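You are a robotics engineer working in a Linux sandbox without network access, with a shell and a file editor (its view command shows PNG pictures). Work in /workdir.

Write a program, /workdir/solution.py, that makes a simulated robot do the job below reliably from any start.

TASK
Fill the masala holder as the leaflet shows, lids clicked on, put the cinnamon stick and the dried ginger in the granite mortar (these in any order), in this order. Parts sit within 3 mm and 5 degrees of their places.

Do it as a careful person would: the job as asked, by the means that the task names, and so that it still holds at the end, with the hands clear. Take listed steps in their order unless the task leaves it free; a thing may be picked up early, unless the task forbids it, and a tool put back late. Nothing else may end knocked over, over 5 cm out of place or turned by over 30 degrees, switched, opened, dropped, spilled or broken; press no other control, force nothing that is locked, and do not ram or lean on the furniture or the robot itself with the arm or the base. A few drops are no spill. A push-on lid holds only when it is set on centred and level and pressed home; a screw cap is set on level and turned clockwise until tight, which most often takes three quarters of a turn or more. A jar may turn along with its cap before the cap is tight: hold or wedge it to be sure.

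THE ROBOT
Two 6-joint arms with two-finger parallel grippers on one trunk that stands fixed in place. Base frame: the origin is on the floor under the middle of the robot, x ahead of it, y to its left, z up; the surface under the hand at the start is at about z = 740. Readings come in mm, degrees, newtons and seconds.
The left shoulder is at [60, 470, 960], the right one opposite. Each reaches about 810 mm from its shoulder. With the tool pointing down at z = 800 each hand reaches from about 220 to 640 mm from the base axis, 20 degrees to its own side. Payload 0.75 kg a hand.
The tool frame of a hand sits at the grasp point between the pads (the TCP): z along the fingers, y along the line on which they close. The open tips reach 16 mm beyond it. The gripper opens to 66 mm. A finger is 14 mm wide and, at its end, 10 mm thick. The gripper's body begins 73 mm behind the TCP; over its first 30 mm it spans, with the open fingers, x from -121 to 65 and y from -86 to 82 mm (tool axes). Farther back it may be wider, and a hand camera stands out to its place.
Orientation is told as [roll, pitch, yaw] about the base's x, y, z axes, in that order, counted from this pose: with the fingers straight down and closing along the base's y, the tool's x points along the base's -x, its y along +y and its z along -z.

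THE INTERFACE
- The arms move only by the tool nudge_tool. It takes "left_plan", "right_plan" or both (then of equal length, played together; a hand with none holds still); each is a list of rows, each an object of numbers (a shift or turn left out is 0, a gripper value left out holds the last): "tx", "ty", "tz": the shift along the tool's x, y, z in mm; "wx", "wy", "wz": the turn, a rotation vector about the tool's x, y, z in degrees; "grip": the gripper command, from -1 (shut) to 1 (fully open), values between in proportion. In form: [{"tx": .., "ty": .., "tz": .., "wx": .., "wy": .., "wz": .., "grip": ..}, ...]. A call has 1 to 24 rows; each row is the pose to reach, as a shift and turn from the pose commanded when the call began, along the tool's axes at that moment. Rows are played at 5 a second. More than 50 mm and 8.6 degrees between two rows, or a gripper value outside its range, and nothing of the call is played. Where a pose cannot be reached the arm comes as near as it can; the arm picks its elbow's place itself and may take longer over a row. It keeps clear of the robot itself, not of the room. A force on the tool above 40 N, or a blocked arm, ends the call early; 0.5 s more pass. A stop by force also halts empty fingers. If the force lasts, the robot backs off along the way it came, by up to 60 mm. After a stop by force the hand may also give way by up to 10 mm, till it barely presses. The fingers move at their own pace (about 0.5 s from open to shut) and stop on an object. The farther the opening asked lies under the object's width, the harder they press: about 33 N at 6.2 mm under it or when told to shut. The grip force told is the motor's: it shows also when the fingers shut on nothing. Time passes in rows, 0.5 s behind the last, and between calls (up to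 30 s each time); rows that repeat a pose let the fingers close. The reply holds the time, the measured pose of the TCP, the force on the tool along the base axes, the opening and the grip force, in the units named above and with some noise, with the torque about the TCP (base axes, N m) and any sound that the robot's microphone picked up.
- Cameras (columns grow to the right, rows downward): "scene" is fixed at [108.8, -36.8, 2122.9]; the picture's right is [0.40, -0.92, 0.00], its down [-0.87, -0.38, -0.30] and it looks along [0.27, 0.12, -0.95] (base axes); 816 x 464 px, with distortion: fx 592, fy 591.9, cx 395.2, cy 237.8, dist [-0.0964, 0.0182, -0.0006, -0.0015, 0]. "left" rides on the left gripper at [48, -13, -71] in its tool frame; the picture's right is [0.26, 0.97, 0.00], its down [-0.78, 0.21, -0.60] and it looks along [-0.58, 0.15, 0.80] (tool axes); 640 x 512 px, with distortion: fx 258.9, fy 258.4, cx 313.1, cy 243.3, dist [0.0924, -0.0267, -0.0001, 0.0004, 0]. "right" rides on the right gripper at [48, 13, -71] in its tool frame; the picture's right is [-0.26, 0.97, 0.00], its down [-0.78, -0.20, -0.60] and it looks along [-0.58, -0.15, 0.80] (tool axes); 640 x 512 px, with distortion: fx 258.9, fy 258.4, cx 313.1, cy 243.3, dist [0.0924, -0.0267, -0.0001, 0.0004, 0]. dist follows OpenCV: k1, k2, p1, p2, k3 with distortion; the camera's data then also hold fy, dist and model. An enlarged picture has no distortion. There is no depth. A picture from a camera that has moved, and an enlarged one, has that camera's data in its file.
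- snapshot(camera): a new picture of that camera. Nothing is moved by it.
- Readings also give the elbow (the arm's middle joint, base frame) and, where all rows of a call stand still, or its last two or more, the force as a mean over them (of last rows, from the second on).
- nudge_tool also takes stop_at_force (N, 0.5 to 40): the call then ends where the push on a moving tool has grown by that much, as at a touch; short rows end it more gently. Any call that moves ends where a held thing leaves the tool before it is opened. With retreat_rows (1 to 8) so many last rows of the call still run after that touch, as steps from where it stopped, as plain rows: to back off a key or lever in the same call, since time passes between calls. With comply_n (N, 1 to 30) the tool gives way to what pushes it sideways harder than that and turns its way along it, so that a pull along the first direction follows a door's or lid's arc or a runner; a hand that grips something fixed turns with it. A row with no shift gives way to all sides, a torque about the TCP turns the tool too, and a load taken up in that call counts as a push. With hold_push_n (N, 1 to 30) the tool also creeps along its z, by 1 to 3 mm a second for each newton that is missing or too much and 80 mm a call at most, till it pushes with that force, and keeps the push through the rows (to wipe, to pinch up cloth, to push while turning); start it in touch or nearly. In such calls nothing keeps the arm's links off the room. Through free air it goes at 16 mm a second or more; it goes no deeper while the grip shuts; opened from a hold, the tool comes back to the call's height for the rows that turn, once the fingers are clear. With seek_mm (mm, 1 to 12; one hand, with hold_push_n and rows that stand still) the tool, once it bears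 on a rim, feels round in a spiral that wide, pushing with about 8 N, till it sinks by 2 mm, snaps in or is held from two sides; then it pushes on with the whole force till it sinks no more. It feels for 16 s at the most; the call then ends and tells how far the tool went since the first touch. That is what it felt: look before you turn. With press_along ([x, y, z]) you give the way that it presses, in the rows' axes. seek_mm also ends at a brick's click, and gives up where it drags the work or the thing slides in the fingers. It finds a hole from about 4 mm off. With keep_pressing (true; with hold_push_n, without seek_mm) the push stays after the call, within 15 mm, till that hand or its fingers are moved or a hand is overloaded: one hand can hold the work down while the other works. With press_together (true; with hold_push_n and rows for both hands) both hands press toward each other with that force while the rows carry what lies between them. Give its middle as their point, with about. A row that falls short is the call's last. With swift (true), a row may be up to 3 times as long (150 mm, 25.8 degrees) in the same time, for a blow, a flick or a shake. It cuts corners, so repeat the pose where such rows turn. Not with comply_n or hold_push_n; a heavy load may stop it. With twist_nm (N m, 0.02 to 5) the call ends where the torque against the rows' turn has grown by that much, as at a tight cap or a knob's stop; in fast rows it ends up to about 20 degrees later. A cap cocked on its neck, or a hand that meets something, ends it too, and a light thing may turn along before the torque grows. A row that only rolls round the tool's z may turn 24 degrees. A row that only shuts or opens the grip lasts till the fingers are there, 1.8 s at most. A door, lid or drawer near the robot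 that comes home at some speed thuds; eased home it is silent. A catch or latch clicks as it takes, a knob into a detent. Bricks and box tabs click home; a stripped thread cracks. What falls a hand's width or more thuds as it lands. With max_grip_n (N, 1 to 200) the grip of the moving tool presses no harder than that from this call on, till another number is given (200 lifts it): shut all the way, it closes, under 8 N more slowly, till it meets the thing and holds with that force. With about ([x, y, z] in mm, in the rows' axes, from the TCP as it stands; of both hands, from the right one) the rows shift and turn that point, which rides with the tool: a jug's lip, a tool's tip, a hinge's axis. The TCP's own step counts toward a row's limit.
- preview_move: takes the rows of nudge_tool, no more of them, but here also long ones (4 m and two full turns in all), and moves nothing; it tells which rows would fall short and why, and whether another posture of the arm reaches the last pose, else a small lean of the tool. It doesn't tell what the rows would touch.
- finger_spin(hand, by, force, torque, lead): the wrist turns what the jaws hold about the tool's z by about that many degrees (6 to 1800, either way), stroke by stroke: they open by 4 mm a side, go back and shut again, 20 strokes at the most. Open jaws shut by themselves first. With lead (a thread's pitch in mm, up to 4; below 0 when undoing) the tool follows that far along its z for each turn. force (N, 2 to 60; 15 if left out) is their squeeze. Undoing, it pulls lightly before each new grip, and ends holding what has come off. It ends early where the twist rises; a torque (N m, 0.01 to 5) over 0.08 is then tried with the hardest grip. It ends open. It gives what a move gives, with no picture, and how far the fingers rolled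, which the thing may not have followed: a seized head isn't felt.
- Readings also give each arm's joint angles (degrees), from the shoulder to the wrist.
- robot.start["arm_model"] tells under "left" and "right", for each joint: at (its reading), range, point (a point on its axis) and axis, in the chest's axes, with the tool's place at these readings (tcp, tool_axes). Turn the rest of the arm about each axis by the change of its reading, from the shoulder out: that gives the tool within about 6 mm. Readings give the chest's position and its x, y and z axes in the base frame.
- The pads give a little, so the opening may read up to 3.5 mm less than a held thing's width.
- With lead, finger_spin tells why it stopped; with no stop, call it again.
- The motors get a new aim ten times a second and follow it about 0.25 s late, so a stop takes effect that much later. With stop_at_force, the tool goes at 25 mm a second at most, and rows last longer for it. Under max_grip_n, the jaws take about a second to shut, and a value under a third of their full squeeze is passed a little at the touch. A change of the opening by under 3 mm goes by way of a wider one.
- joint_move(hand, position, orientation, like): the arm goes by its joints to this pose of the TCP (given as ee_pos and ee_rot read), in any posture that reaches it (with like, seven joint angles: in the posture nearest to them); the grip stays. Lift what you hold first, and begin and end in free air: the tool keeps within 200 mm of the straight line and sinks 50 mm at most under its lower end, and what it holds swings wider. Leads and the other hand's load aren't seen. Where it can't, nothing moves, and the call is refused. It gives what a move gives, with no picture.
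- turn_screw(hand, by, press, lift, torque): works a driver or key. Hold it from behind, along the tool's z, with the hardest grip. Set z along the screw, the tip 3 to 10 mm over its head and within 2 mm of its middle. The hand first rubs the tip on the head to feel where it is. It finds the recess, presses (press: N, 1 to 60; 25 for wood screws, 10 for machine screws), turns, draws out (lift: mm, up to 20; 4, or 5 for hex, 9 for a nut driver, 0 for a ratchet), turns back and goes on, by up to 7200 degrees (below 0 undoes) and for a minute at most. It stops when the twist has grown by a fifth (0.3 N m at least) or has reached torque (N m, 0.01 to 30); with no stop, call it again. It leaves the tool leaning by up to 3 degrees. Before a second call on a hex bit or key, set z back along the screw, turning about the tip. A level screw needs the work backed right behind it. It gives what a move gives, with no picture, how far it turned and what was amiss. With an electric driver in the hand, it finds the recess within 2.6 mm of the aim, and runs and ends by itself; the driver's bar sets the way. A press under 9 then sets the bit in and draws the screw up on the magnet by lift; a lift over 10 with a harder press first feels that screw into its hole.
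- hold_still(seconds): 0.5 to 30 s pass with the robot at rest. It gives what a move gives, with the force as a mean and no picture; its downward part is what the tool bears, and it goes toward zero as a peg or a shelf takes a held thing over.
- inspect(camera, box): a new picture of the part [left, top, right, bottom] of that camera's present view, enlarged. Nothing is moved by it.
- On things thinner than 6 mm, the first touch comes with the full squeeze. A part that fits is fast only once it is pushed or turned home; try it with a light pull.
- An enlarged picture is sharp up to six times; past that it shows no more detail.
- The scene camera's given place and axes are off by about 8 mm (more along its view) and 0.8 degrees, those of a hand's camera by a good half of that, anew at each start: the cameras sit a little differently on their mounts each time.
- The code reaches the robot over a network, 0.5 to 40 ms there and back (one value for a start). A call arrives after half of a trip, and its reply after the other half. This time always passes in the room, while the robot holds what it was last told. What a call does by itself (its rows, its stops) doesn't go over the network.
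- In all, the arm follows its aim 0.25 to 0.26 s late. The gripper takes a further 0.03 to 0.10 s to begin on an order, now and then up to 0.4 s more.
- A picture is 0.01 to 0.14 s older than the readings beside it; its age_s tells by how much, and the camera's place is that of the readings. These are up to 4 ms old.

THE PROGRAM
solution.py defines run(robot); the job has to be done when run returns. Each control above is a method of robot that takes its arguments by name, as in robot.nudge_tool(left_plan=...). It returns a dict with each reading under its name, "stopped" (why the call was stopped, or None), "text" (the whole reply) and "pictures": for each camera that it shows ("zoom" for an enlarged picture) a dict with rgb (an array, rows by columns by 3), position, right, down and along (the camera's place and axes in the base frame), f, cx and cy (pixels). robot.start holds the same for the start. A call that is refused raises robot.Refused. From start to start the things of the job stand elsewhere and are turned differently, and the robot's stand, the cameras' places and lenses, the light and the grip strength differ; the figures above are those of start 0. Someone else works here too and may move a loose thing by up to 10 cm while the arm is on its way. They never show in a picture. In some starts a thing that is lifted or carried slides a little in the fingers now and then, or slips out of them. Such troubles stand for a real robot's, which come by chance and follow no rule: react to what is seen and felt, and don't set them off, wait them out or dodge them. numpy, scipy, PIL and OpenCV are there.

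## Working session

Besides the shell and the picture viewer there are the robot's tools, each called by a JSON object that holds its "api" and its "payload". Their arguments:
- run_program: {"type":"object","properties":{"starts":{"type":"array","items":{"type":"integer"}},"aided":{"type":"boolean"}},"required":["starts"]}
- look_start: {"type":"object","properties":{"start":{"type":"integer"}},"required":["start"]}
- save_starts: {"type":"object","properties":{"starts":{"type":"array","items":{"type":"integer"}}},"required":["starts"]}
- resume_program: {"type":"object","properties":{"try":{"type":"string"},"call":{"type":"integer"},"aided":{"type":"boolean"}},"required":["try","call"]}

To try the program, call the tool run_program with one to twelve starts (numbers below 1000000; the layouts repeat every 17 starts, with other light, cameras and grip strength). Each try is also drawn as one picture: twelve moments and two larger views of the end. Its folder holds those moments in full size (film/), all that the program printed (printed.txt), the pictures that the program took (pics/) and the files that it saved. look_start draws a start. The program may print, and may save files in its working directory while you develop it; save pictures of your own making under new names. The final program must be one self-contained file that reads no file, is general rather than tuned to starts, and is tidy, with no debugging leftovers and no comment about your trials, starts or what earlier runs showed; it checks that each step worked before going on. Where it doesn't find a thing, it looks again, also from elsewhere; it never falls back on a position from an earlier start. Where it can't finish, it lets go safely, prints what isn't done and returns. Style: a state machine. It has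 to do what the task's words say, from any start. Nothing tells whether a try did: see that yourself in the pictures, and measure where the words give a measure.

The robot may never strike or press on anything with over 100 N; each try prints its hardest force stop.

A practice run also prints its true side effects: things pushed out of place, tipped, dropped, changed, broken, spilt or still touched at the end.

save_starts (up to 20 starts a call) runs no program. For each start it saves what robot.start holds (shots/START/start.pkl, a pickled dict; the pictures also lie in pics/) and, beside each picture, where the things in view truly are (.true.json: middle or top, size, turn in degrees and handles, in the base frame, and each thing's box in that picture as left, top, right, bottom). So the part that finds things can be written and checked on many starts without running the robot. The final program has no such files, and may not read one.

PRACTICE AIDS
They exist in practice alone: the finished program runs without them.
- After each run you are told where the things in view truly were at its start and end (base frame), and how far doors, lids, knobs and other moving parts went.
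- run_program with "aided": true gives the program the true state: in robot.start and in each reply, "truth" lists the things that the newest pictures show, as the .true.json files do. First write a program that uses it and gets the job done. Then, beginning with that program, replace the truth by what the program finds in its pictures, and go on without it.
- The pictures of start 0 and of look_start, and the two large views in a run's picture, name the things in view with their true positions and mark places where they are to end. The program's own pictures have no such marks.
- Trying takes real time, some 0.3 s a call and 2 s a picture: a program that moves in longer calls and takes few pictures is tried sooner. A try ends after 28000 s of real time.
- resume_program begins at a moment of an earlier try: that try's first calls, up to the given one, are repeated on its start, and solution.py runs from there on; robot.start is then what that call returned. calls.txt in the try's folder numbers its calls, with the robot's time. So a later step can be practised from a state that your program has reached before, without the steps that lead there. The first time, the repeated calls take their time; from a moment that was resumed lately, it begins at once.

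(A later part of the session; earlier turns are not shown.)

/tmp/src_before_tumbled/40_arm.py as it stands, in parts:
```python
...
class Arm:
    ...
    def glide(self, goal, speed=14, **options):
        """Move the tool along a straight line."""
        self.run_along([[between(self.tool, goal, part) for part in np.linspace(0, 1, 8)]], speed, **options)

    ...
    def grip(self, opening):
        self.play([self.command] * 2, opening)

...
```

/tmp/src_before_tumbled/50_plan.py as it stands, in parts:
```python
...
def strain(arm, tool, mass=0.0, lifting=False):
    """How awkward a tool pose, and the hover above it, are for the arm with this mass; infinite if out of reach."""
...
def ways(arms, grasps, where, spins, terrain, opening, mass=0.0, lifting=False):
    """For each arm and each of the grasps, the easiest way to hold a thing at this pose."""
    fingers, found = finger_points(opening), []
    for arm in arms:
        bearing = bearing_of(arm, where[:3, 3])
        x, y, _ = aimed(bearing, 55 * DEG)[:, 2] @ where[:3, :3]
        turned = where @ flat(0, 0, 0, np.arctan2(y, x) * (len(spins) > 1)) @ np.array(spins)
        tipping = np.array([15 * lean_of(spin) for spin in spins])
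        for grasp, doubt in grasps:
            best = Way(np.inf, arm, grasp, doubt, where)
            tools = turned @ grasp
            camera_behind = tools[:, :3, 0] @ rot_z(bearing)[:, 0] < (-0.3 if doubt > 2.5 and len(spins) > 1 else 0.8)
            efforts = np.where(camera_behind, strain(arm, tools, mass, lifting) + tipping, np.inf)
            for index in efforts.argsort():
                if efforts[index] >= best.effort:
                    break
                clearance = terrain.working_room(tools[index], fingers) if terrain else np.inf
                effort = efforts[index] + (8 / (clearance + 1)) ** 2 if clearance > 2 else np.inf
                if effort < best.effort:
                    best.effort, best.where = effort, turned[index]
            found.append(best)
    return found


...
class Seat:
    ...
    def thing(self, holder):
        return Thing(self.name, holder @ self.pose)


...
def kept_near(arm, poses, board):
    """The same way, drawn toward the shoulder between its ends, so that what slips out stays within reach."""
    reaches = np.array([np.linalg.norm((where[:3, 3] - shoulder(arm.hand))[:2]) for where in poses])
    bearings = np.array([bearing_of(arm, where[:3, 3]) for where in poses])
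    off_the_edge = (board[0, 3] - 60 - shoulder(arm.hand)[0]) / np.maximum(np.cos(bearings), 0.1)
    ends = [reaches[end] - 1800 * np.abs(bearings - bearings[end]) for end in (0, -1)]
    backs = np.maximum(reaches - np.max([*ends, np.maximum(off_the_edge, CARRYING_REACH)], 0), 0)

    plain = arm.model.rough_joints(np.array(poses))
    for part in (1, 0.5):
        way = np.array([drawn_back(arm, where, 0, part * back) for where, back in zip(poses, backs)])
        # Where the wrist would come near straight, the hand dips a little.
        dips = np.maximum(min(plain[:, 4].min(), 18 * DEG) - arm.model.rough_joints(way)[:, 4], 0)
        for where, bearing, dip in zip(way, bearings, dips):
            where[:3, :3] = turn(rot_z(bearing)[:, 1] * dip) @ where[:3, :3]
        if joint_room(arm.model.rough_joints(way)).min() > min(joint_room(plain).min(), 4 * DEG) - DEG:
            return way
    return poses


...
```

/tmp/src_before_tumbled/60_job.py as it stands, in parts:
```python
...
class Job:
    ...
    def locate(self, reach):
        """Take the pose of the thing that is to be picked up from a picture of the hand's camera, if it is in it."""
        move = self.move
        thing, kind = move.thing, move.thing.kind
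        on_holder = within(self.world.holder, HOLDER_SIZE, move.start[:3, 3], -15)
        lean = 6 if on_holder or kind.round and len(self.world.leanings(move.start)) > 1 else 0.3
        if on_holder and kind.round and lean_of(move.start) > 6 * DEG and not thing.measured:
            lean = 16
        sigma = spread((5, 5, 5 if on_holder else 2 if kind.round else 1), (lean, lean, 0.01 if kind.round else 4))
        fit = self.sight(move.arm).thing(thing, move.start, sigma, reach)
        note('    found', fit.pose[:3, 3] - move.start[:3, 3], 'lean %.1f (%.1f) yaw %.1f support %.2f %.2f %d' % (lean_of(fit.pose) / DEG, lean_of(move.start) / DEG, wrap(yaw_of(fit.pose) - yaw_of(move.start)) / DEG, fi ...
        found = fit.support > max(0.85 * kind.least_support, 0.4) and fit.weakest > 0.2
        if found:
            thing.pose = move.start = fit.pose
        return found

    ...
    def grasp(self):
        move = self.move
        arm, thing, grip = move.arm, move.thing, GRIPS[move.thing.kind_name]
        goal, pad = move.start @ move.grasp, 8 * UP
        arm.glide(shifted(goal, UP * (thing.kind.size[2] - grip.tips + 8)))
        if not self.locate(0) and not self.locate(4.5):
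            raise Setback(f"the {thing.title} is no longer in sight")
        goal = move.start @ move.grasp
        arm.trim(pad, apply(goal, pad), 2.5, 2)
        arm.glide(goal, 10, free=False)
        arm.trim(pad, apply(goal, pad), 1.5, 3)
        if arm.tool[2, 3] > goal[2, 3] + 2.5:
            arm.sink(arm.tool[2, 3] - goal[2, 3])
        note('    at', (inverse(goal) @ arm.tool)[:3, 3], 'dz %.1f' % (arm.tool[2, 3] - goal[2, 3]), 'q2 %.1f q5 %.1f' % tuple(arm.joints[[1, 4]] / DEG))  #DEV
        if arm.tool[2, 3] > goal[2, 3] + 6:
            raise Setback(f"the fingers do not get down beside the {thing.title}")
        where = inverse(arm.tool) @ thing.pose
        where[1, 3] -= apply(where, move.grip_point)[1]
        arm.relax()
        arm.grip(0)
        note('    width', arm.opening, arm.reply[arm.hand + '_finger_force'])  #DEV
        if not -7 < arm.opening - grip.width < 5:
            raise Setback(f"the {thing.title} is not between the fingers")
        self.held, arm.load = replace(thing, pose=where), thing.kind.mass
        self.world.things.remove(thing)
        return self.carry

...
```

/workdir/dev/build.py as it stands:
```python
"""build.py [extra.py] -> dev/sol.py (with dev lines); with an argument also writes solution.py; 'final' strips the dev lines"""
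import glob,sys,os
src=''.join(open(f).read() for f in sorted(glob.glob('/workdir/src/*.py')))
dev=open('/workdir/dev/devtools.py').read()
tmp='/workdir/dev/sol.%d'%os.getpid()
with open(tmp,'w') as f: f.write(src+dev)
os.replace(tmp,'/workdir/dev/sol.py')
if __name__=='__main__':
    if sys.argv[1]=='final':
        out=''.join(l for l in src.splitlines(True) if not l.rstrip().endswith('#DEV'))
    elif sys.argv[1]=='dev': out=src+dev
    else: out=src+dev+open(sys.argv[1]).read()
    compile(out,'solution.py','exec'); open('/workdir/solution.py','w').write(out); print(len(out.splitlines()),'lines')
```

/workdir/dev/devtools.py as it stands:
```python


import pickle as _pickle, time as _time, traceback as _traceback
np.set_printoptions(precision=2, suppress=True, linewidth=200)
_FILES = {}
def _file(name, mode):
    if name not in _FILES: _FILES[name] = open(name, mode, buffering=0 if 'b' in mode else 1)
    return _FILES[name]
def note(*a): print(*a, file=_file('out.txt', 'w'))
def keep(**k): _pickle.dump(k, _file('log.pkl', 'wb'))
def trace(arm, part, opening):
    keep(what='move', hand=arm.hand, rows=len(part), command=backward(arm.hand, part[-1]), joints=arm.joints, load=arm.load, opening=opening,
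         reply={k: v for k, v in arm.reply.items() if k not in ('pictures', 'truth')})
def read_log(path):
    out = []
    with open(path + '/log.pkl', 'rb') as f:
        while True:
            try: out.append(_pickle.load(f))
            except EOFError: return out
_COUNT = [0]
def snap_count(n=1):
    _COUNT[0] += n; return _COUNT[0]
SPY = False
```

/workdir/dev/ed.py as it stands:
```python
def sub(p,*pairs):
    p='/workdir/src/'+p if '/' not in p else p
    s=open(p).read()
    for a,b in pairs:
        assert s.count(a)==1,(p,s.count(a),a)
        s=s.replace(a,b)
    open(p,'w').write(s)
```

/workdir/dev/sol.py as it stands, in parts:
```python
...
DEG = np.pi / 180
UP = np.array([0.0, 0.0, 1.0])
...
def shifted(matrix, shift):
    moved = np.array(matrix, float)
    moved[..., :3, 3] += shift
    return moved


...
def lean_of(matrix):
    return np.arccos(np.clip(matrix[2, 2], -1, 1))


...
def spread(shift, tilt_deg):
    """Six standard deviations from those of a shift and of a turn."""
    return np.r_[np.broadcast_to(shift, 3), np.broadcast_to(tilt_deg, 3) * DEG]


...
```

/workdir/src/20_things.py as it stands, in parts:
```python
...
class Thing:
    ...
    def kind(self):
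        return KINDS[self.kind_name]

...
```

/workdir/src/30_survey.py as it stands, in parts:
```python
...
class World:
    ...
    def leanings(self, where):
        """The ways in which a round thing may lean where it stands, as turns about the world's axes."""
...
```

```bash
cd /workdir; cat > /tmp/e2.py <<'E'
from ed import sub
sub('60_job.py',
('''        lean = 6 if on_holder or kind.round and len(self.world.leanings(move.start)) > 1 else 0.3
        if on_holder and kind.round and lean_of(move.start) > 6 * DEG and not thing.measured:
            lean = 16
        sigma = spread((5, 5, 5 if on_holder else 2 if kind.round else 1), (lean, lean, 0.01 if kind.round else 4))
''','''        askew = on_holder or thing.fallen or lean_of(move.start) > 6 * DEG
        lean = 6 if askew or kind.round and len(self.world.leanings(move.start)) > 1 else 0.3
        if on_holder and kind.round and lean_of(move.start) > 4 * DEG and not thing.measured:
            lean = 16
        height = 5 if on_holder else 2 if kind.round or askew else 1
        sigma = spread((5, 5, height), (lean, lean, 0.01 if kind.round else 4))
'''),
('''        arm.glide(shifted(goal, UP * (thing.kind.size[2] - grip.tips + 8)))
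''','''        arm.glide(shifted(goal, move.start[:3, 2] * (thing.kind.size[2] - grip.tips + 8)))
'''))
sub('50_plan.py',
('''            efforts = np.where(camera_behind, strain(arm, tools, mass, lifting) + tipping, np.inf)
''','''            lopsided = (np.maximum(np.abs(tools[:, 2, 1]) - 0.25, 0) / 0.08) ** 2 * lifting
            efforts = np.where(camera_behind, strain(arm, tools, mass, lifting) + tipping + lopsided, np.inf)
'''),
('off_the_edge = (board[0, 3] - 60 -','off_the_edge = (board[0, 3] - 30 -'))
E
./py /tmp/e2.py; cat src/40_arm.py | sed -n 150,310p; cat dev/x_drop2.py
```

```text
    def __init__(self, robot, hand):
        self.robot, self.hand, self.side = robot, hand, SIDES[hand]
        self.load, self.sounds, self.in_step = 0.0, [], False
        self.learned, self.mishaps = np.zeros((2, 6)), []
        self.take(robot.start)
        self.commanded = self.reading
        self.model = Calibration(hand, inverse(self.reading) @ Picture.of(robot.start["pictures"][hand]).camera)

    def take(self, reply):
        self.reply = reply
        swing = Rotation.from_euler("xyz", reply[self.hand + "_ee_rot"], degrees=True).as_matrix()
        self.reading = pose(reply[self.hand + "_ee_pos"], swing @ rot_y(np.pi))
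        self.joints = backward(self.hand, self.reading)
        self.opening, self.squeeze = reply[self.hand + "_gripper_width"], reply[self.hand + "_finger_force"]
        self.sounds += re.findall("snap|click|pop", str(reply.get("heard")))

    @property
    def clicked(self):
        """Whether the last that was heard of a lid is that it went on."""
        return bool(self.sounds) and self.sounds[-1] != "pop"

    @property
    def tool(self):
        return self.model.tool(self.joints, self.load)

    @property
    def pinned(self):
        """Whether the arm is stretched too far to lift what it holds."""
        return overloaded(self.joints, self.load)

    @property
    def command(self):
        return backward(self.hand, self.commanded)

    def picture(self):
        picture = Picture.of(self.robot.snapshot(camera=self.hand)["pictures"][self.hand])
        self.reading = picture.camera @ inverse(self.model.given_mount)
        self.joints = backward(self.hand, self.reading)
        picture.camera = self.tool @ self.model.mount
        return picture

    def enlargement(self, box):
        picture = Picture.of(self.robot.inspect(camera=self.hand, box=box)["pictures"]["zoom"])
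        picture.camera = self.tool @ self.model.mount @ inverse(self.reading @ self.model.given_mount) @ picture.camera
        return picture

    def lag(self, joints, direction):
        """By how much the command must lead these joint angles, moving in this direction (-1..1 for each)."""
        load = -9.81 * self.load * UP
        weight = torques(self.hand, joints, load)[1]
        sag = torques(self.hand, joints, load, own_weight=False) / STIFFNESS
        rising = np.array([0.15, 0.1 - 0.05 * weight, -0.2, 0.1, 0, 0.1]) * DEG + self.learned[1]
        falling = np.array([-0.15, -0.9 - 0.2 * weight, -0.8, -0.1, -0.15, -0.1]) * DEG + self.learned[0]
        return falling + (rising - falling) * (direction + 1) / 2 - sag

    def play(self, commands, opening=None, **options):
        """Play joint commands, one a row."""
        poses, last = [], self.commanded
        for joints in commands:
            goal = forward(self.hand, joints)
            gap = as_step(inverse(last) @ goal)
            count = int(max(np.linalg.norm(gap[:3]) / 49, np.linalg.norm(gap[3:]) / (8.4 * DEG))) + 1
            poses += [between(last, goal, (index + 1) / count) for index in range(count)]
            last = goal
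        for first in range(0, len(poses), 24):
            part = poses[first:first + 24]
            steps = [as_step(inverse(self.commanded) @ goal) / spread(1, 1) for goal in part]
            rows = [dict(zip(("tx", "ty", "tz", "wx", "wy", "wz"), map(float, six))) for six in steps]
            if opening is not None:
                rows[0]["grip"] = float(np.clip(opening / 33 - 1, -1, 1))
            self.take(self.robot.nudge_tool(**{self.hand + "_plan": rows}, **options))
            self.commanded = part[-1]
            trace(self, part, opening)  #DEV
            if self.reply["stopped"]:
                note('    STOP', self.reply['text'][:300].replace('\n', ' | '))  #DEV
                self.commanded, self.in_step = self.reading, False
                raise Stopped(self.reply["stopped"])

    def follow(self, path, free=True, **options):
        """Run through these joint angles, leading each joint by its lag. A move through free air teaches the lag."""
        commands, last, direction = [], self.joints, np.zeros(6)
        for joints in path:
            moving = np.abs(joints - last) > 0.08 * DEG
            if direction[1] < 0 and moving[1] and joints[1] > last[1]:
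                commands += commands[-1:]
            direction = np.where(moving, np.sign(joints - last), direction)
            commands.append(joints + self.lag(joints, direction))
            last = np.where(moving, joints, last)
        self.play(commands, **options)
        keep(what='miss', hand=self.hand, free=free, load=self.load, direction=direction, miss=path[-1] - self.joints, dz=(self.tool - self.model.tool(path[-1], self.load))[:3, 3], joints=self.joints, time=self.reply['time_s'])  #DEV
        if free:
            miss = np.clip(path[-1] - self.joints, -0.5 * DEG, 0.5 * DEG) * [0.3, 0.3, 0.15, 0, 0, 0]
            self.learned += miss * [direction < 0, direction > 0]

    def paced(self, poses, speed):
        """Joint angles, one set a row, for a gentle run through these tool poses at about speed (mm a row)."""
        joints = np.array([self.model.joints(where, self.load) for where in poses])
        shifts = np.linalg.norm(np.diff([where[:3, 3] for where in poses], axis=0), axis=1)
        swings = np.abs(np.diff(joints, axis=0)).max(1) / (0.18 * DEG)
        rows = np.r_[0, np.cumsum(np.maximum(shifts, swings) / speed + 1e-6)]
        times = rows[-1] * eased(int(rows[-1] * 1.3) + 2)
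        return list(np.array([np.interp(times, rows, angles) for angles in joints.T]).T)

    def run_along(self, legs, speed, **options):
        self.follow([joints for poses in legs for joints in self.paced(poses, speed)], **options)

    def glide(self, goal, speed=14, **options):
        """Move the tool along a straight line."""
        self.run_along([[between(self.tool, goal, part) for part in np.linspace(0, 1, 8)]], speed, **options)

    def trim(self, point, target, tolerance=0.5, tries=5):
        """Bring a point of the tool over a target with the wrist alone, the other joints being too coarse for that."""
        for index in range(tries + 1):
            miss = (target - apply(self.tool, point))[:2]
            if np.linalg.norm(miss) < tolerance or index == tries:
                return np.linalg.norm(miss)
            tool, axes, points = chain(self.hand, self.joints)
            slopes = np.cross(axes, apply(tool, point) - points)[3:5, :2].T
            change = np.linalg.solve(slopes.T @ slopes + 30 ** 2 * np.eye(2), slopes.T @ miss)
            self.play([self.command + np.r_[0, 0, 0, np.clip(change, -1.5 * DEG, 1.5 * DEG), 0]])

    def sink(self, depth):
        """Go down by a few mm from where the tool is, keeping whatever the wrist has been trimmed by."""
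        lower = self.model.joints(shifted(self.tool, -UP * depth), self.load)
        change, command = lower - self.joints, self.command
        if change[1] > -0.1 * DEG:
            command[1] = max(command[1], self.joints[1] + self.lag(self.joints, 1)[1])
        else:
            command[1] = self.joints[1] + self.lag(self.joints, -1)[1]
        self.play([command + part * change for part in eased(2 + int(depth / 4))])

    def push(self, newtons):
        """Press down harder by this much."""
        self.play([self.command + torques(self.hand, self.joints, -newtons * UP, own_weight=False) / STIFFNESS])

    def relax(self):
        """Stop pressing on whatever the tool touches."""
        self.play([self.joints + self.lag(self.joints, 0)] * 2)

    def grip(self, opening):
        self.play([self.command] * 2, opening)

    def sweep(self, goal, **options):
        """Go straight to these joint angles."""
        count = int(np.abs(goal - self.joints).max() / (5 * DEG)) + 3
        self.follow([self.joints + part * (goal - self.joints) for part in eased(count)], **options)

    def jump(self, goal):
        """Go to a pose that is given in full, so that the commanded pose is a known one again."""
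        angles = Rotation.from_matrix(goal[:3, :3] @ rot_y(np.pi)).as_euler("xyz", degrees=True)
        self.take(self.robot.joint_move(hand=self.hand, position=goal[:3, 3].tolist(), orientation=angles.tolist(),
                                        like=list(self.reply[self.hand + "_joint angles"])))
        self.commanded, self.in_step = goal, True

    def resync(self):
        if not self.in_step:
            self.jump(shifted(self.reading, 15 * UP))

    def resting(self, heading):
        """Joint angles with the hand high and near the shoulder, turned inward by a heading."""
        return np.array([-heading * self.side, -10 * DEG, 95 * DEG, 0, 90 * DEG, 0])


DROP_NAMES, LAST_STAGE, DROPS_EACH = SPICES, 0, 1


def run(robot):
    """Practice only: let things fall at a random point of the carry."""
    rng = np.random.default_rng(int(abs(robot.start['left_ee_pos'][0]) * 10))
    job = Job(robot)
    plain, dropped, choose = job.carry, collections.Counter(), job.choose
    def carry():
        name, arm = job.held.name, job.move.arm
        if not (name in DROP_NAMES and job.tries == 0 and not job.held.fallen and job.move.end is not job.move.start and dropped[name] < DROPS_EACH):
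            return plain()
        dropped[name] += 1
        play = arm.play
        def dropping(commands, **options):
            del arm.play
            row = int(rng.integers(7, max(len(commands) - 3, 9)))
            keep_from = max(row - 18, 0)
            if keep_from: play(commands[:keep_from])
            nudge = robot.nudge_tool
            class R:
                def __getattr__(s, n): return getattr(robot, n)
                def nudge_tool(s, **k):
                    rows = k[arm.hand + '_plan']; rows[max(len(rows) - 4, 0)]['grip'] = min((arm.opening + 7) / 33 - 1, 1)
                    return nudge(**k)
            arm.robot = R()
            try: play(commands[keep_from:row + 3])
            finally: arm.robot = robot
            note('    DROP', name, row, 'of', len(commands), (arm.tool @ job.held.pose)[:3, 3])
            job.setbacks -= 1
            raise Stopped('INJECTED drop')
        arm.play = dropping
        return plain()
    def choose_until():
        if all(seat in job.done for seat in itertools.chain(*STAGES[:LAST_STAGE + 1])):
            job.done = list(SEATS)
            return job.finish
        return choose()
    job.carry, job.choose = carry, choose_until
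    job.run()
```

```bash
cd /workdir; python dev/build.py dev; python dev/build.py final >/dev/null; awk 'length>120' solution.py | head; python dev/build.py dev
```

```text
2523 lines
2523 lines
```

{"api": "run_program", "payload": {"starts": [1005,1016,1013,1008,1009,1010,1012,1015,1017,1019]}}

```text
start 1005: the program ran to its end; ended at 855 s after 561 calls; force stops 0; side effects: none; picture: runs/031_start1005/film.png
truly, at the start (base frame, mm): teak masala holder middle [447.0, 68.0, 756.0], turned -90.0 degrees; clove tin middle [503.0, 519.0, 766.0], turned 74.0 degrees; cardamom tin middle [282.0, 269.0, 772.0], turned -125.0 degrees; pepper tin middle [358.0, 310.0, 772.0], turned 145.0 degrees; tea leaf tin middle [646.0, 408.0, 766.0], turned -73.0 degrees; granite mortar middle [426.0, -265.0, 773.0], turned -141.0 degrees; granite pestle middle [520.0, -212.0, 760.0], turned -90.0 degrees; wooden scoop middle [303.0, -249.0, 755.0], turned 33.0 degrees; steel tin lid middle [541.0, 432.0, 753.0], turned 4.0 degrees; steel tin lid middle [534.0, 286.0, 753.0], turned 97.0 degrees; steel tin lid middle [635.0, 253.0, 751.0], turned 153.0 degrees; steel tin lid middle [369.0, 479.0, 753.0], turned 40.0 degrees; cinnamon stick middle [599.0, 136.0, 754.0], turned -13.0 degrees; dried ginger middle [379.0, -147.0, 754.0], turned 128.0 degrees; cream work board middle [432.0, 68.0, 745.0], turned -90.0 degrees
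truly, at the end (base frame, mm): teak masala holder middle [451.0, 69.0, 756.0], turned -89.0 degrees; clove tin middle [514.0, 191.0, 780.0], turned 45.0 degrees; cardamom tin middle [517.0, 110.0, 780.0], turned -150.0 degrees; pepper tin middle [519.0, 32.0, 780.0], turned 70.0 degrees; tea leaf tin middle [521.0, -48.0, 780.0], turned -85.0 degrees; granite mortar middle [403.0, 152.0, 781.0], turned -2.0 degrees; granite pestle middle [430.0, -8.0, 768.0], turned -89.0 degrees; wooden scoop middle [378.0, -9.0, 763.0], turned -88.0 degrees; steel tin lid middle [519.0, 32.0, 803.0], turned -25.0 degrees; steel tin lid middle [514.0, 191.0, 803.0], turned 138.0 degrees; steel tin lid middle [521.0, -48.0, 803.0], turned 112.0 degrees; steel tin lid middle [517.0, 110.0, 803.0], turned 0.0 degrees; cinnamon stick middle [403.0, 151.0, 779.0], turned -42.0 degrees; dried ginger middle [402.0, 151.0, 795.0], turned 130.0 degrees

start 1016: the program ran to its end; ended at 821 s after 617 calls; force stops 0; side effects: none; picture: runs/031_start1016/film.png
truly, at the start (base frame, mm): teak masala holder middle [509.0, 77.0, 756.0], turned -96.0 degrees; clove tin middle [410.0, 407.0, 772.0], turned -20.0 degrees; cardamom tin middle [614.0, 387.0, 772.0], turned -79.0 degrees; pepper tin middle [307.0, 424.0, 772.0], turned -133.0 degrees; tea leaf tin middle [696.0, 117.0, 766.0], turned 90.0 degrees; granite mortar middle [461.0, -234.0, 773.0], turned 116.0 degrees; granite pestle middle [570.0, -212.0, 760.0], turned -90.0 degrees; wooden scoop middle [363.0, -210.0, 755.0], turned 90.0 degrees; steel tin lid middle [544.0, 490.0, 753.0], turned 46.0 degrees; steel tin lid middle [684.0, 249.0, 751.0], turned 48.0 degrees; steel tin lid middle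 [541.0, 329.0, 753.0], turned 168.0 degrees; steel tin lid middle [699.0, 415.0, 747.0], turned -125.0 degrees; cinnamon stick middle [335.0, 64.0, 754.0], turned 40.0 degrees; dried ginger middle [324.0, 195.0, 754.0], turned 64.0 degrees; cream work board middle [482.0, 68.0, 745.0], turned -90.0 degrees
truly, at the end (base frame, mm): teak masala holder middle [509.0, 77.0, 756.0], turned -96.0 degrees; clove tin middle [589.0, 189.0, 780.0], turned -47.0 degrees; cardamom tin middle [581.0, 109.0, 780.0], turned -105.0 degrees; pepper tin middle [571.0, 30.0, 780.0], turned -76.0 degrees; tea leaf tin middle [561.0, -50.0, 780.0], turned 72.0 degrees; granite mortar middle [473.0, 165.0, 781.0], turned 107.0 degrees; granite pestle middle [479.0, 5.0, 768.0], turned -96.0 degrees; wooden scoop middle [427.0, 11.0, 763.0], turned -97.0 degrees; steel tin lid middle [561.0, -50.0, 803.0], turned -71.0 degrees; steel tin lid middle [589.0, 189.0, 803.0], turned 1.0 degrees; steel tin lid middle [581.0, 109.0, 803.0], turned 149.0 degrees; steel tin lid middle [571.0, 30.0, 803.0], turned -161.0 degrees; cinnamon stick middle [474.0, 165.0, 779.0], turned 145.0 degrees; dried ginger middle [472.0, 166.0, 795.0], turned 144.0 degrees

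start 1013: the program ran to its end; ended at 1008 s after 634 calls; force stops 0; side effects: none; picture: runs/031_start1013/film.png
truly, at the start (base frame, mm): teak masala holder middle [553.0, -13.0, 756.0], turned -5.0 degrees; clove tin middle [562.0, 154.0, 772.0], turned 42.0 degrees; cardamom tin middle [658.0, 170.0, 772.0], turned -115.0 degrees; pepper tin middle [468.0, 263.0, 772.0], turned -168.0 degrees; tea leaf tin middle [716.0, 350.0, 766.0], turned 150.0 degrees; granite mortar middle [335.0, -270.0, 773.0], turned 170.0 degrees; granite pestle middle [570.0, -262.0, 760.0], turned -90.0 degrees; wooden scoop middle [454.0, -343.0, 755.0], turned 96.0 degrees; steel tin lid middle [335.0, 240.0, 753.0], turned 82.0 degrees; steel tin lid middle [397.0, 335.0, 753.0], turned -11.0 degrees; steel tin lid middle [643.0, 259.0, 753.0], turned -6.0 degrees; steel tin lid middle [460.0, 419.0, 753.0], turned 50.0 degrees; cinnamon stick middle [348.0, 172.0, 754.0], turned -79.0 degrees; dried ginger middle [516.0, -167.0, 754.0], turned 157.0 degrees; cream work board middle [482.0, 18.0, 745.0], turned -90.0 degrees
truly, at the end (base frame, mm): teak masala holder middle [513.0, -27.0, 756.0], turned 3.0 degrees; clove tin middle [391.0, 32.0, 780.0], turned 22.0 degrees; cardamom tin middle [469.0, 38.0, 780.0], turned -136.0 degrees; pepper tin middle [551.0, 40.0, 780.0], turned -142.0 degrees; tea leaf tin middle [630.0, 45.0, 780.0], turned 135.0 degrees; granite mortar middle [432.0, -78.0, 781.0], turned -179.0 degrees; granite pestle middle [590.0, -44.0, 768.0], turned 4.0 degrees; wooden scoop middle [593.0, -97.0, 763.0], turned 4.0 degrees; steel tin lid middle [391.0, 32.0, 803.0], turned 89.0 degrees; steel tin lid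 middle [469.0, 38.0, 803.0], turned -16.0 degrees; steel tin lid middle [630.0, 45.0, 803.0], turned 7.0 degrees; steel tin lid middle [551.0, 40.0, 803.0], turned 95.0 degrees; cinnamon stick middle [430.0, -76.0, 779.0], turned -135.0 degrees; dried ginger middle [443.0, -90.0, 780.0], turned -141.0 degrees
Setback: stopped in row 9 (right hand): the held thing left the tool; the commanded pose is now the measured one

start 1008: the program ran to its end; ended at 865 s after 581 calls; force stops 0; side effects: none; picture: runs/031_start1008/film.png
truly, at the start (base frame, mm): teak masala holder middle [497.0, 68.0, 756.0], turned -90.0 degrees; clove tin middle [572.0, 501.0, 770.0], turned 171.0 degrees; cardamom tin middle [335.0, 298.0, 772.0], turned 130.0 degrees; pepper tin middle [625.0, 296.0, 772.0], turned -132.0 degrees; tea leaf tin middle [344.0, 214.0, 772.0], turned 3.0 degrees; granite mortar middle [452.0, -177.0, 773.0], turned 90.0 degrees; granite pestle middle [570.0, -212.0, 760.0], turned -90.0 degrees; wooden scoop middle [406.0, -286.0, 755.0], turned -118.0 degrees; steel tin lid middle [721.0, 365.0, 747.0], turned -57.0 degrees; steel tin lid middle [612.0, 405.0, 753.0], turned 117.0 degrees; steel tin lid middle [507.0, 507.0, 751.0], turned -178.0 degrees; steel tin lid middle [376.0, 449.0, 753.0], turned -95.0 degrees; cinnamon stick middle [341.0, -161.0, 754.0], turned -45.0 degrees; dried ginger middle [328.0, -60.0, 754.0], turned 140.0 degrees; cream work board middle [482.0, 68.0, 745.0], turned -90.0 degrees
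truly, at the end (base frame, mm): teak masala holder middle [497.0, 67.0, 756.0], turned -90.0 degrees; clove tin middle [564.0, 187.0, 780.0], turned 130.0 degrees; cardamom tin middle [565.0, 107.0, 780.0], turned 151.0 degrees; pepper tin middle [562.0, 28.0, 780.0], turned -157.0 degrees; tea leaf tin middle [564.0, -53.0, 780.0], turned -36.0 degrees; granite mortar middle [452.0, 151.0, 781.0], turned 90.0 degrees; granite pestle middle [476.0, -6.0, 768.0], turned -90.0 degrees; wooden scoop middle [424.0, -6.0, 763.0], turned -90.0 degrees; steel tin lid middle [564.0, -53.0, 803.0], turned -83.0 degrees; steel tin lid middle [562.0, 28.0, 803.0], turned 102.0 degrees; steel tin lid middle [565.0, 107.0, 803.0], turned 110.0 degrees; steel tin lid middle [564.0, 187.0, 803.0], turned -121.0 degrees; cinnamon stick middle [453.0, 152.0, 779.0], turned -39.0 degrees; dried ginger middle [448.0, 153.0, 795.0], turned 137.0 degrees

start 1009: the program ran to its end; ended at 1012 s after 702 calls; force stops 0; side effects: none; picture: runs/031_start1009/film.png
truly, at the start (base frame, mm): teak masala holder middle [547.0, 18.0, 756.0], turned -90.0 degrees; clove tin middle [366.0, 191.0, 772.0], turned -140.0 degrees; cardamom tin middle [554.0, 423.0, 772.0], turned 83.0 degrees; pepper tin middle [479.0, 374.0, 772.0], turned 61.0 degrees; tea leaf tin middle [763.0, 362.0, 766.0], turned 40.0 degrees; granite mortar middle [495.0, -351.0, 773.0], turned -81.0 degrees; granite pestle middle [620.0, -262.0, 760.0], turned -90.0 degrees; wooden scoop middle [521.0, -241.0, 755.0], turned 135.0 degrees; steel tin lid middle [701.0, 469.0, 747.0], turned -23.0 degrees; steel tin lid middle [545.0, 268.0, 753.0], turned -163.0 degrees; steel tin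 lid middle [654.0, 360.0, 753.0], turned -33.0 degrees; steel tin lid middle [735.0, 227.0, 751.0], turned -151.0 degrees; cinnamon stick middle [404.0, 30.0, 754.0], turned 88.0 degrees; dried ginger middle [391.0, -77.0, 754.0], turned -102.0 degrees; cream work board middle [532.0, 18.0, 745.0], turned -90.0 degrees
truly, at the end (base frame, mm): teak masala holder middle [546.0, 17.0, 756.0], turned -90.0 degrees; clove tin middle [614.0, 137.0, 780.0], turned -98.0 degrees; cardamom tin middle [613.0, 56.0, 780.0], turned 121.0 degrees; pepper tin middle [612.0, -24.0, 780.0], turned -10.0 degrees; tea leaf tin middle [611.0, -103.0, 780.0], turned -91.0 degrees; granite mortar middle [502.0, 102.0, 781.0], turned 42.0 degrees; granite pestle middle [522.0, -57.0, 768.0], turned -90.0 degrees; wooden scoop middle [472.0, -58.0, 763.0], turned -90.0 degrees; steel tin lid middle [613.0, 56.0, 803.0], turned -49.0 degrees; steel tin lid middle [612.0, -24.0, 803.0], turned 160.0 degrees; steel tin lid middle [611.0, -103.0, 803.0], turned -80.0 degrees; steel tin lid middle [614.0, 137.0, 803.0], turned 156.0 degrees; cinnamon stick middle [491.0, 91.0, 783.0], turned 132.0 degrees; dried ginger middle [503.0, 104.0, 779.0], turned -43.0 degrees

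start 1010: the program ran to its end; ended at 878 s after 542 calls; force stops 0; side effects: none; picture: runs/031_start1010/film.png
truly, at the start (base frame, mm): teak masala holder middle [485.0, -75.0, 756.0], turned -90.0 degrees; clove tin middle [638.0, 48.0, 772.0], turned 157.0 degrees; cardamom tin middle [350.0, 146.0, 772.0], turned -95.0 degrees; pepper tin middle [358.0, 324.0, 772.0], turned 14.0 degrees; tea leaf tin middle [698.0, -172.0, 766.0], turned 91.0 degrees; granite mortar middle [465.0, -342.0, 773.0], turned -178.0 degrees; granite pestle middle [557.0, -355.0, 760.0], turned -90.0 degrees; wooden scoop middle [327.0, -284.0, 755.0], turned -51.0 degrees; steel tin lid middle [479.0, 326.0, 753.0], turned 48.0 degrees; steel tin lid middle [427.0, 240.0, 753.0], turned -73.0 degrees; steel tin lid middle [655.0, 330.0, 752.0], turned 31.0 degrees; steel tin lid middle [719.0, 174.0, 747.0], turned -46.0 degrees; cinnamon stick middle [321.0, -86.0, 754.0], turned -85.0 degrees; dried ginger middle [318.0, -140.0, 754.0], turned 150.0 degrees; cream work board middle [470.0, -75.0, 745.0], turned -90.0 degrees
truly, at the end (base frame, mm): teak masala holder middle [486.0, -75.0, 756.0], turned -90.0 degrees; clove tin middle [552.0, 45.0, 780.0], turned 122.0 degrees; cardamom tin middle [553.0, -34.0, 780.0], turned -118.0 degrees; pepper tin middle [551.0, -115.0, 780.0], turned -35.0 degrees; tea leaf tin middle [552.0, -196.0, 780.0], turned 155.0 degrees; granite mortar middle [441.0, 10.0, 781.0], turned -56.0 degrees; granite pestle middle [465.0, -147.0, 768.0], turned -90.0 degrees; wooden scoop middle [413.0, -152.0, 769.0], turned -90.0 degrees; steel tin lid middle [552.0, 45.0, 803.0], turned 86.0 degrees; steel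 tin lid middle [551.0, -115.0, 803.0], turned -98.0 degrees; steel tin lid middle [553.0, -34.0, 803.0], turned -20.0 degrees; steel tin lid middle [552.0, -196.0, 803.0], turned -176.0 degrees; cinnamon stick middle [452.0, -1.0, 786.0], turned -136.0 degrees; dried ginger middle [441.0, 10.0, 780.0], turned 49.0 degrees

start 1012: the program ran to its end; ended at 888 s after 629 calls; force stops 0; side effects: none; picture: runs/031_start1012/film.png
truly, at the start (base frame, mm): teak masala holder middle [447.0, 68.0, 756.0], turned -90.0 degrees; clove tin middle [267.0, 461.0, 772.0], turned -105.0 degrees; cardamom tin middle [399.0, 506.0, 769.0], turned 19.0 degrees; pepper tin middle [281.0, 232.0, 772.0], turned -30.0 degrees; tea leaf tin middle [662.0, 175.0, 766.0], turned 45.0 degrees; granite mortar middle [299.0, -250.0, 773.0], turned -66.0 degrees; granite pestle middle [520.0, -212.0, 760.0], turned -90.0 degrees; wooden scoop middle [421.0, -282.0, 755.0], turned 149.0 degrees; steel tin lid middle [537.0, 543.0, 747.0], turned 145.0 degrees; steel tin lid middle [637.0, 81.0, 751.0], turned -42.0 degrees; steel tin lid middle [560.0, 362.0, 753.0], turned 123.0 degrees; steel tin lid middle [632.0, 268.0, 751.0], turned -12.0 degrees; cinnamon stick middle [279.0, 67.0, 754.0], turned 103.0 degrees; dried ginger middle [296.0, -28.0, 754.0], turned 113.0 degrees; cream work board middle [432.0, 68.0, 745.0], turned -90.0 degrees
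truly, at the end (base frame, mm): teak masala holder middle [448.0, 68.0, 756.0], turned -90.0 degrees; clove tin middle [513.0, 188.0, 780.0], turned -145.0 degrees; cardamom tin middle [514.0, 107.0, 780.0], turned -62.0 degrees; pepper tin middle [514.0, 28.0, 780.0], turned 53.0 degrees; tea leaf tin middle [514.0, -51.0, 780.0], turned 10.0 degrees; granite mortar middle [402.0, 152.0, 781.0], turned 92.0 degrees; granite pestle middle [426.0, -7.0, 768.0], turned -90.0 degrees; wooden scoop middle [375.0, -5.0, 763.0], turned -90.0 degrees; steel tin lid middle [514.0, 107.0, 803.0], turned 91.0 degrees; steel tin lid middle [513.0, 188.0, 803.0], turned -91.0 degrees; steel tin lid middle [514.0, 28.0, 803.0], turned 89.0 degrees; steel tin lid middle [514.0, -51.0, 803.0], turned -53.0 degrees; cinnamon stick middle [403.0, 152.0, 779.0], turned 137.0 degrees; dried ginger middle [404.0, 150.0, 795.0], turned 135.0 degrees
Setback: the lid is no longer in sight

start 1015: the program ran to its end; ended at 851 s after 562 calls; force stops 0; side effects: none; picture: runs/031_start1015/film.png
truly, at the start (base frame, mm): teak masala holder middle [495.0, 4.0, 756.0], turned -91.0 degrees; clove tin middle [657.0, 144.0, 772.0], turned -134.0 degrees; cardamom tin middle [314.0, 166.0, 772.0], turned 57.0 degrees; pepper tin middle [337.0, 96.0, 772.0], turned 90.0 degrees; tea leaf tin middle [310.0, 354.0, 772.0], turned 128.0 degrees; granite mortar middle [448.0, -241.0, 773.0], turned 89.0 degrees; granite pestle middle [565.0, -277.0, 760.0], turned -91.0 degrees; wooden scoop middle [475.0, -362.0, 755.0], turned -141.0 degrees; steel tin lid middle [459.0, 347.0, 753.0], turned 85.0 degrees; steel tin lid middle [616.0, 226.0, 753.0],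 turned 40.0 degrees; steel tin lid middle [650.0, 424.0, 752.0], turned -139.0 degrees; steel tin lid middle [715.0, 258.0, 747.0], turned 9.0 degrees; cinnamon stick middle [427.0, 207.0, 754.0], turned 152.0 degrees; dried ginger middle [348.0, -3.0, 754.0], turned 11.0 degrees; cream work board middle [480.0, 4.0, 745.0], turned -91.0 degrees
truly, at the end (base frame, mm): teak masala holder middle [495.0, 3.0, 756.0], turned -91.0 degrees; clove tin middle [562.0, 124.0, 780.0], turned -140.0 degrees; cardamom tin middle [562.0, 42.0, 780.0], turned 7.0 degrees; pepper tin middle [560.0, -36.0, 780.0], turned 76.0 degrees; tea leaf tin middle [559.0, -116.0, 780.0], turned 66.0 degrees; granite mortar middle [450.0, 88.0, 781.0], turned 63.0 degrees; granite pestle middle [472.0, -70.0, 768.0], turned -90.0 degrees; wooden scoop middle [422.0, -69.0, 763.0], turned -90.0 degrees; steel tin lid middle [562.0, 124.0, 803.0], turned 55.0 degrees; steel tin lid middle [559.0, -116.0, 803.0], turned 9.0 degrees; steel tin lid middle [562.0, 42.0, 803.0], turned 168.0 degrees; steel tin lid middle [560.0, -36.0, 803.0], turned -29.0 degrees; cinnamon stick middle [450.0, 88.0, 779.0], turned 136.0 degrees; dried ginger middle [452.0, 88.0, 795.0], turned -48.0 degrees
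Setback: the lid is no longer in sight

start 1017: the program ran to its end; ended at 966 s after 636 calls; force stops 0; side effects: none; picture: runs/031_start1017/film.png
truly, at the start (base frame, mm): teak masala holder middle [533.0, -159.0, 756.0], turned -88.0 degrees; clove tin middle [566.0, 112.0, 772.0], turned -17.0 degrees; cardamom tin middle [442.0, 79.0, 772.0], turned -46.0 degrees; pepper tin middle [356.0, 202.0, 772.0], turned 15.0 degrees; tea leaf tin middle [395.0, 275.0, 772.0], turned -159.0 degrees; granite mortar middle [481.0, -453.0, 773.0], turned 169.0 degrees; granite pestle middle [567.0, -401.0, 760.0], turned -91.0 degrees; wooden scoop middle [353.0, -443.0, 755.0], turned -150.0 degrees; steel tin lid middle [327.0, 34.0, 753.0], turned -92.0 degrees; steel tin lid middle [485.0, 315.0, 751.0], turned 19.0 degrees; steel tin lid middle [599.0, 188.0, 753.0], turned -123.0 degrees; steel tin lid middle [597.0, 296.0, 753.0], turned 51.0 degrees; cinnamon stick middle [315.0, -43.0, 754.0], turned 63.0 degrees; dried ginger middle [333.0, -273.0, 754.0], turned 56.0 degrees; cream work board middle [485.0, -119.0, 745.0], turned -91.0 degrees
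truly, at the end (base frame, mm): teak masala holder middle [532.0, -160.0, 756.0], turned -88.0 degrees; clove tin middle [593.0, -39.0, 780.0], turned -89.0 degrees; cardamom tin middle [596.0, -119.0, 780.0], turned -67.0 degrees; pepper tin middle [599.0, -197.0, 780.0], turned 47.0 degrees; tea leaf tin middle [602.0, -278.0, 780.0], turned 164.0 degrees; granite mortar middle [483.0, -77.0, 781.0], turned 167.0 degrees; granite pestle middle [511.0, -237.0, 768.0], turned -88.0 degrees; wooden scoop middle [462.0, -240.0, 763.0], turned -89.0 degrees; steel tin lid middle [593.0, -39.0, 803.0], turned -135.0 degrees; steel tin lid middle [596.0, -119.0, 803.0], turned -72.0 degrees; steel tin lid middle [602.0, -278.0, 803.0], turned 155.0 degrees; steel tin lid middle [599.0, -197.0, 803.0], turned -22.0 degrees; cinnamon stick middle [492.0, -88.0, 783.0], turned 35.0 degrees; dried ginger middle [480.0, -75.0, 779.0], turned 40.0 degrees

start 1019: the program ran to its end; ended at 902 s after 540 calls; force stops 0; side effects: none; picture: runs/031_start1019/film.png
truly, at the start (base frame, mm): teak masala holder middle [447.0, 68.0, 756.0], turned -90.0 degrees; clove tin middle [359.0, 501.0, 770.0], turned -83.0 degrees; cardamom tin middle [408.0, 381.0, 772.0], turned -63.0 degrees; pepper tin middle [262.0, 453.0, 772.0], turned -104.0 degrees; tea leaf tin middle [263.0, 244.0, 772.0], turned -52.0 degrees; granite mortar middle [402.0, -177.0, 773.0], turned 90.0 degrees; granite pestle middle [520.0, -212.0, 760.0], turned -90.0 degrees; wooden scoop middle [601.0, -99.0, 755.0], turned 77.0 degrees; steel tin lid middle [430.0, 458.0, 753.0], turned 0.0 degrees; steel tin lid middle [674.0, 169.0, 747.0], turned 1.0 degrees; steel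 tin lid middle [602.0, 268.0, 753.0], turned -156.0 degrees; steel tin lid middle [570.0, 461.0, 753.0], turned -83.0 degrees; cinnamon stick middle [586.0, 155.0, 754.0], turned -90.0 degrees; dried ginger middle [282.0, 134.0, 754.0], turned 6.0 degrees; cream work board middle [432.0, 68.0, 745.0], turned -90.0 degrees
truly, at the end (base frame, mm): teak masala holder middle [447.0, 68.0, 756.0], turned -90.0 degrees; clove tin middle [513.0, 188.0, 780.0], turned -129.0 degrees; cardamom tin middle [512.0, 108.0, 780.0], turned -59.0 degrees; pepper tin middle [512.0, 29.0, 780.0], turned -6.0 degrees; tea leaf tin middle [513.0, -51.0, 780.0], turned 41.0 degrees; granite mortar middle [402.0, 152.0, 781.0], turned 134.0 degrees; granite pestle middle [424.0, -10.0, 768.0], turned -90.0 degrees; wooden scoop middle [372.0, -9.0, 763.0], turned -90.0 degrees; steel tin lid middle [512.0, 108.0, 803.0], turned -38.0 degrees; steel tin lid middle [513.0, -51.0, 803.0], turned -23.0 degrees; steel tin lid middle [513.0, 188.0, 803.0], turned 172.0 degrees; steel tin lid middle [512.0, 29.0, 803.0], turned -127.0 degrees; cinnamon stick middle [402.0, 152.0, 779.0], turned -43.0 degrees; dried ginger middle [403.0, 154.0, 795.0], turned -54.0 degrees
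Setback: stopped in row 13 (right hand): the held thing left the tool; the commanded pose is now the measured one
```

```bash
cd /workdir; grep -n "scoop" runs/031_start1010/out.txt | head; n=$(grep -n "scoop right to\|scoop left to" runs/031_start1010/out.txt | tail -1 | cut -d: -f1); sed -n "$n,$((n+45))p" runs/031_start1010/out.txt | cut -c1-200; ls runs/031_start1010 runs/031_start1010/film
```

```text
296:    scoop right to scoop in its slot tilt 0 effort 2.9 
    scoop right to scoop in its slot tilt 0 effort 2.9 
 737.2 approach
    found [1.11 1.88 0.73] lean 0.1 (0.0) yaw 0.5 support 0.85 0.82 90
 745.5 grasp
    found [0.4  0.09 0.39] lean 0.2 (0.1) yaw 0.2 support 0.85 0.81 88
    at [0.58 0.4  2.33] dz -2.3 q2 21.4 q5 35.5
    width 24.8 21.8
 751.7 carry
 757.7 aim
    in hand [-0.99 -0.76 -2.34 -0.21  2.26 -0.67] support 0.97 90 width 24.8
    holder [-0.17  0.51  0.06  0.15  0.14  0.08] support 0.85 143
 757.7 insert
    trimmed [-0.7 -0.4 12.1] 0.5 [-0.9, -1.6, 0.6] []
    entered [-0.7 -2.8  6.8] 1.2 [-1.6, -1.4, 2.7] []
    down [-0.7 -2.8  6.8] 1.2 [-1.6, -1.4, 2.7] []
 766.4 release
 770.4 check
    check [1.64 1.99 1.45] lean 3.8 yaw 0.8 support 0.87 99 holder 0.84 200 []
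 770.4 survey
    196 holder [476.71 -68.94] -90.3 cin(313,-81,746/0) gin(309,-135,746/0)
 775.7 choose
    ginger right to ginger in the mortar tilt 8 effort 7.3 
 775.7 approach
    found [1.87 2.69 0.28] lean 0.0 (0.0) yaw -5.3 support 0.67 0.57 36
 811.4 grasp
    found [0.07 0.19 0.67] lean 0.1 (0.0) yaw 0.3 support 0.63 0.54 37
    at [-0.2   0.83 -0.56] dz 0.6 q2 34.9 q5 49.3
    width 16.1 21.4
 818.5 carry
 829.9 aim
    in hand [ 0.08 -0.8   0.23  0.03  1.72 -0.66] support 0.73 27 width 15.6
    holder [ 1.02  0.43 -0.59  0.11  0.    0.15] support 0.94 130
 829.9 set_down
    down [ 2.36 -0.11 -1.85] [-0.1, 0.2, 0.2]
 832.8 release
 836.7 check
 836.7 survey
      shows ginger in the mortar 648
    207 holder [476.71 -68.94] -90.3 cin(313,-81,746/0)
 841.8 choose
    cinnamon right to cinnamon in the mortar tilt 8 effort 3.7 
 841.8 approach
    found [ 1.01  1.55 -0.78] lean 0.0 (0.0) yaw 0.2 support 1.00 1.00 64
 850.7 grasp
    found [-0.42  0.33 -0.12] lean 0.0 (0.0) yaw 0.0 support 0.98 0.93 63
    at [0.63 0.86 0.26] dz -0.3 q2 37.4 q5 43.2
runs/031_start1010:
calls.txt
film
film.png
log.pkl
out.txt
pics
printed.txt
solution.py

runs/031_start1010/film:
00_0s.png
01_40s.png
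02_65s.png
03_118s.png
04_155s.png
05_201s.png
06_253s.png
07_324s.png
08_408s.png
09_585s.png
10_724s.png
11_878s.png
```

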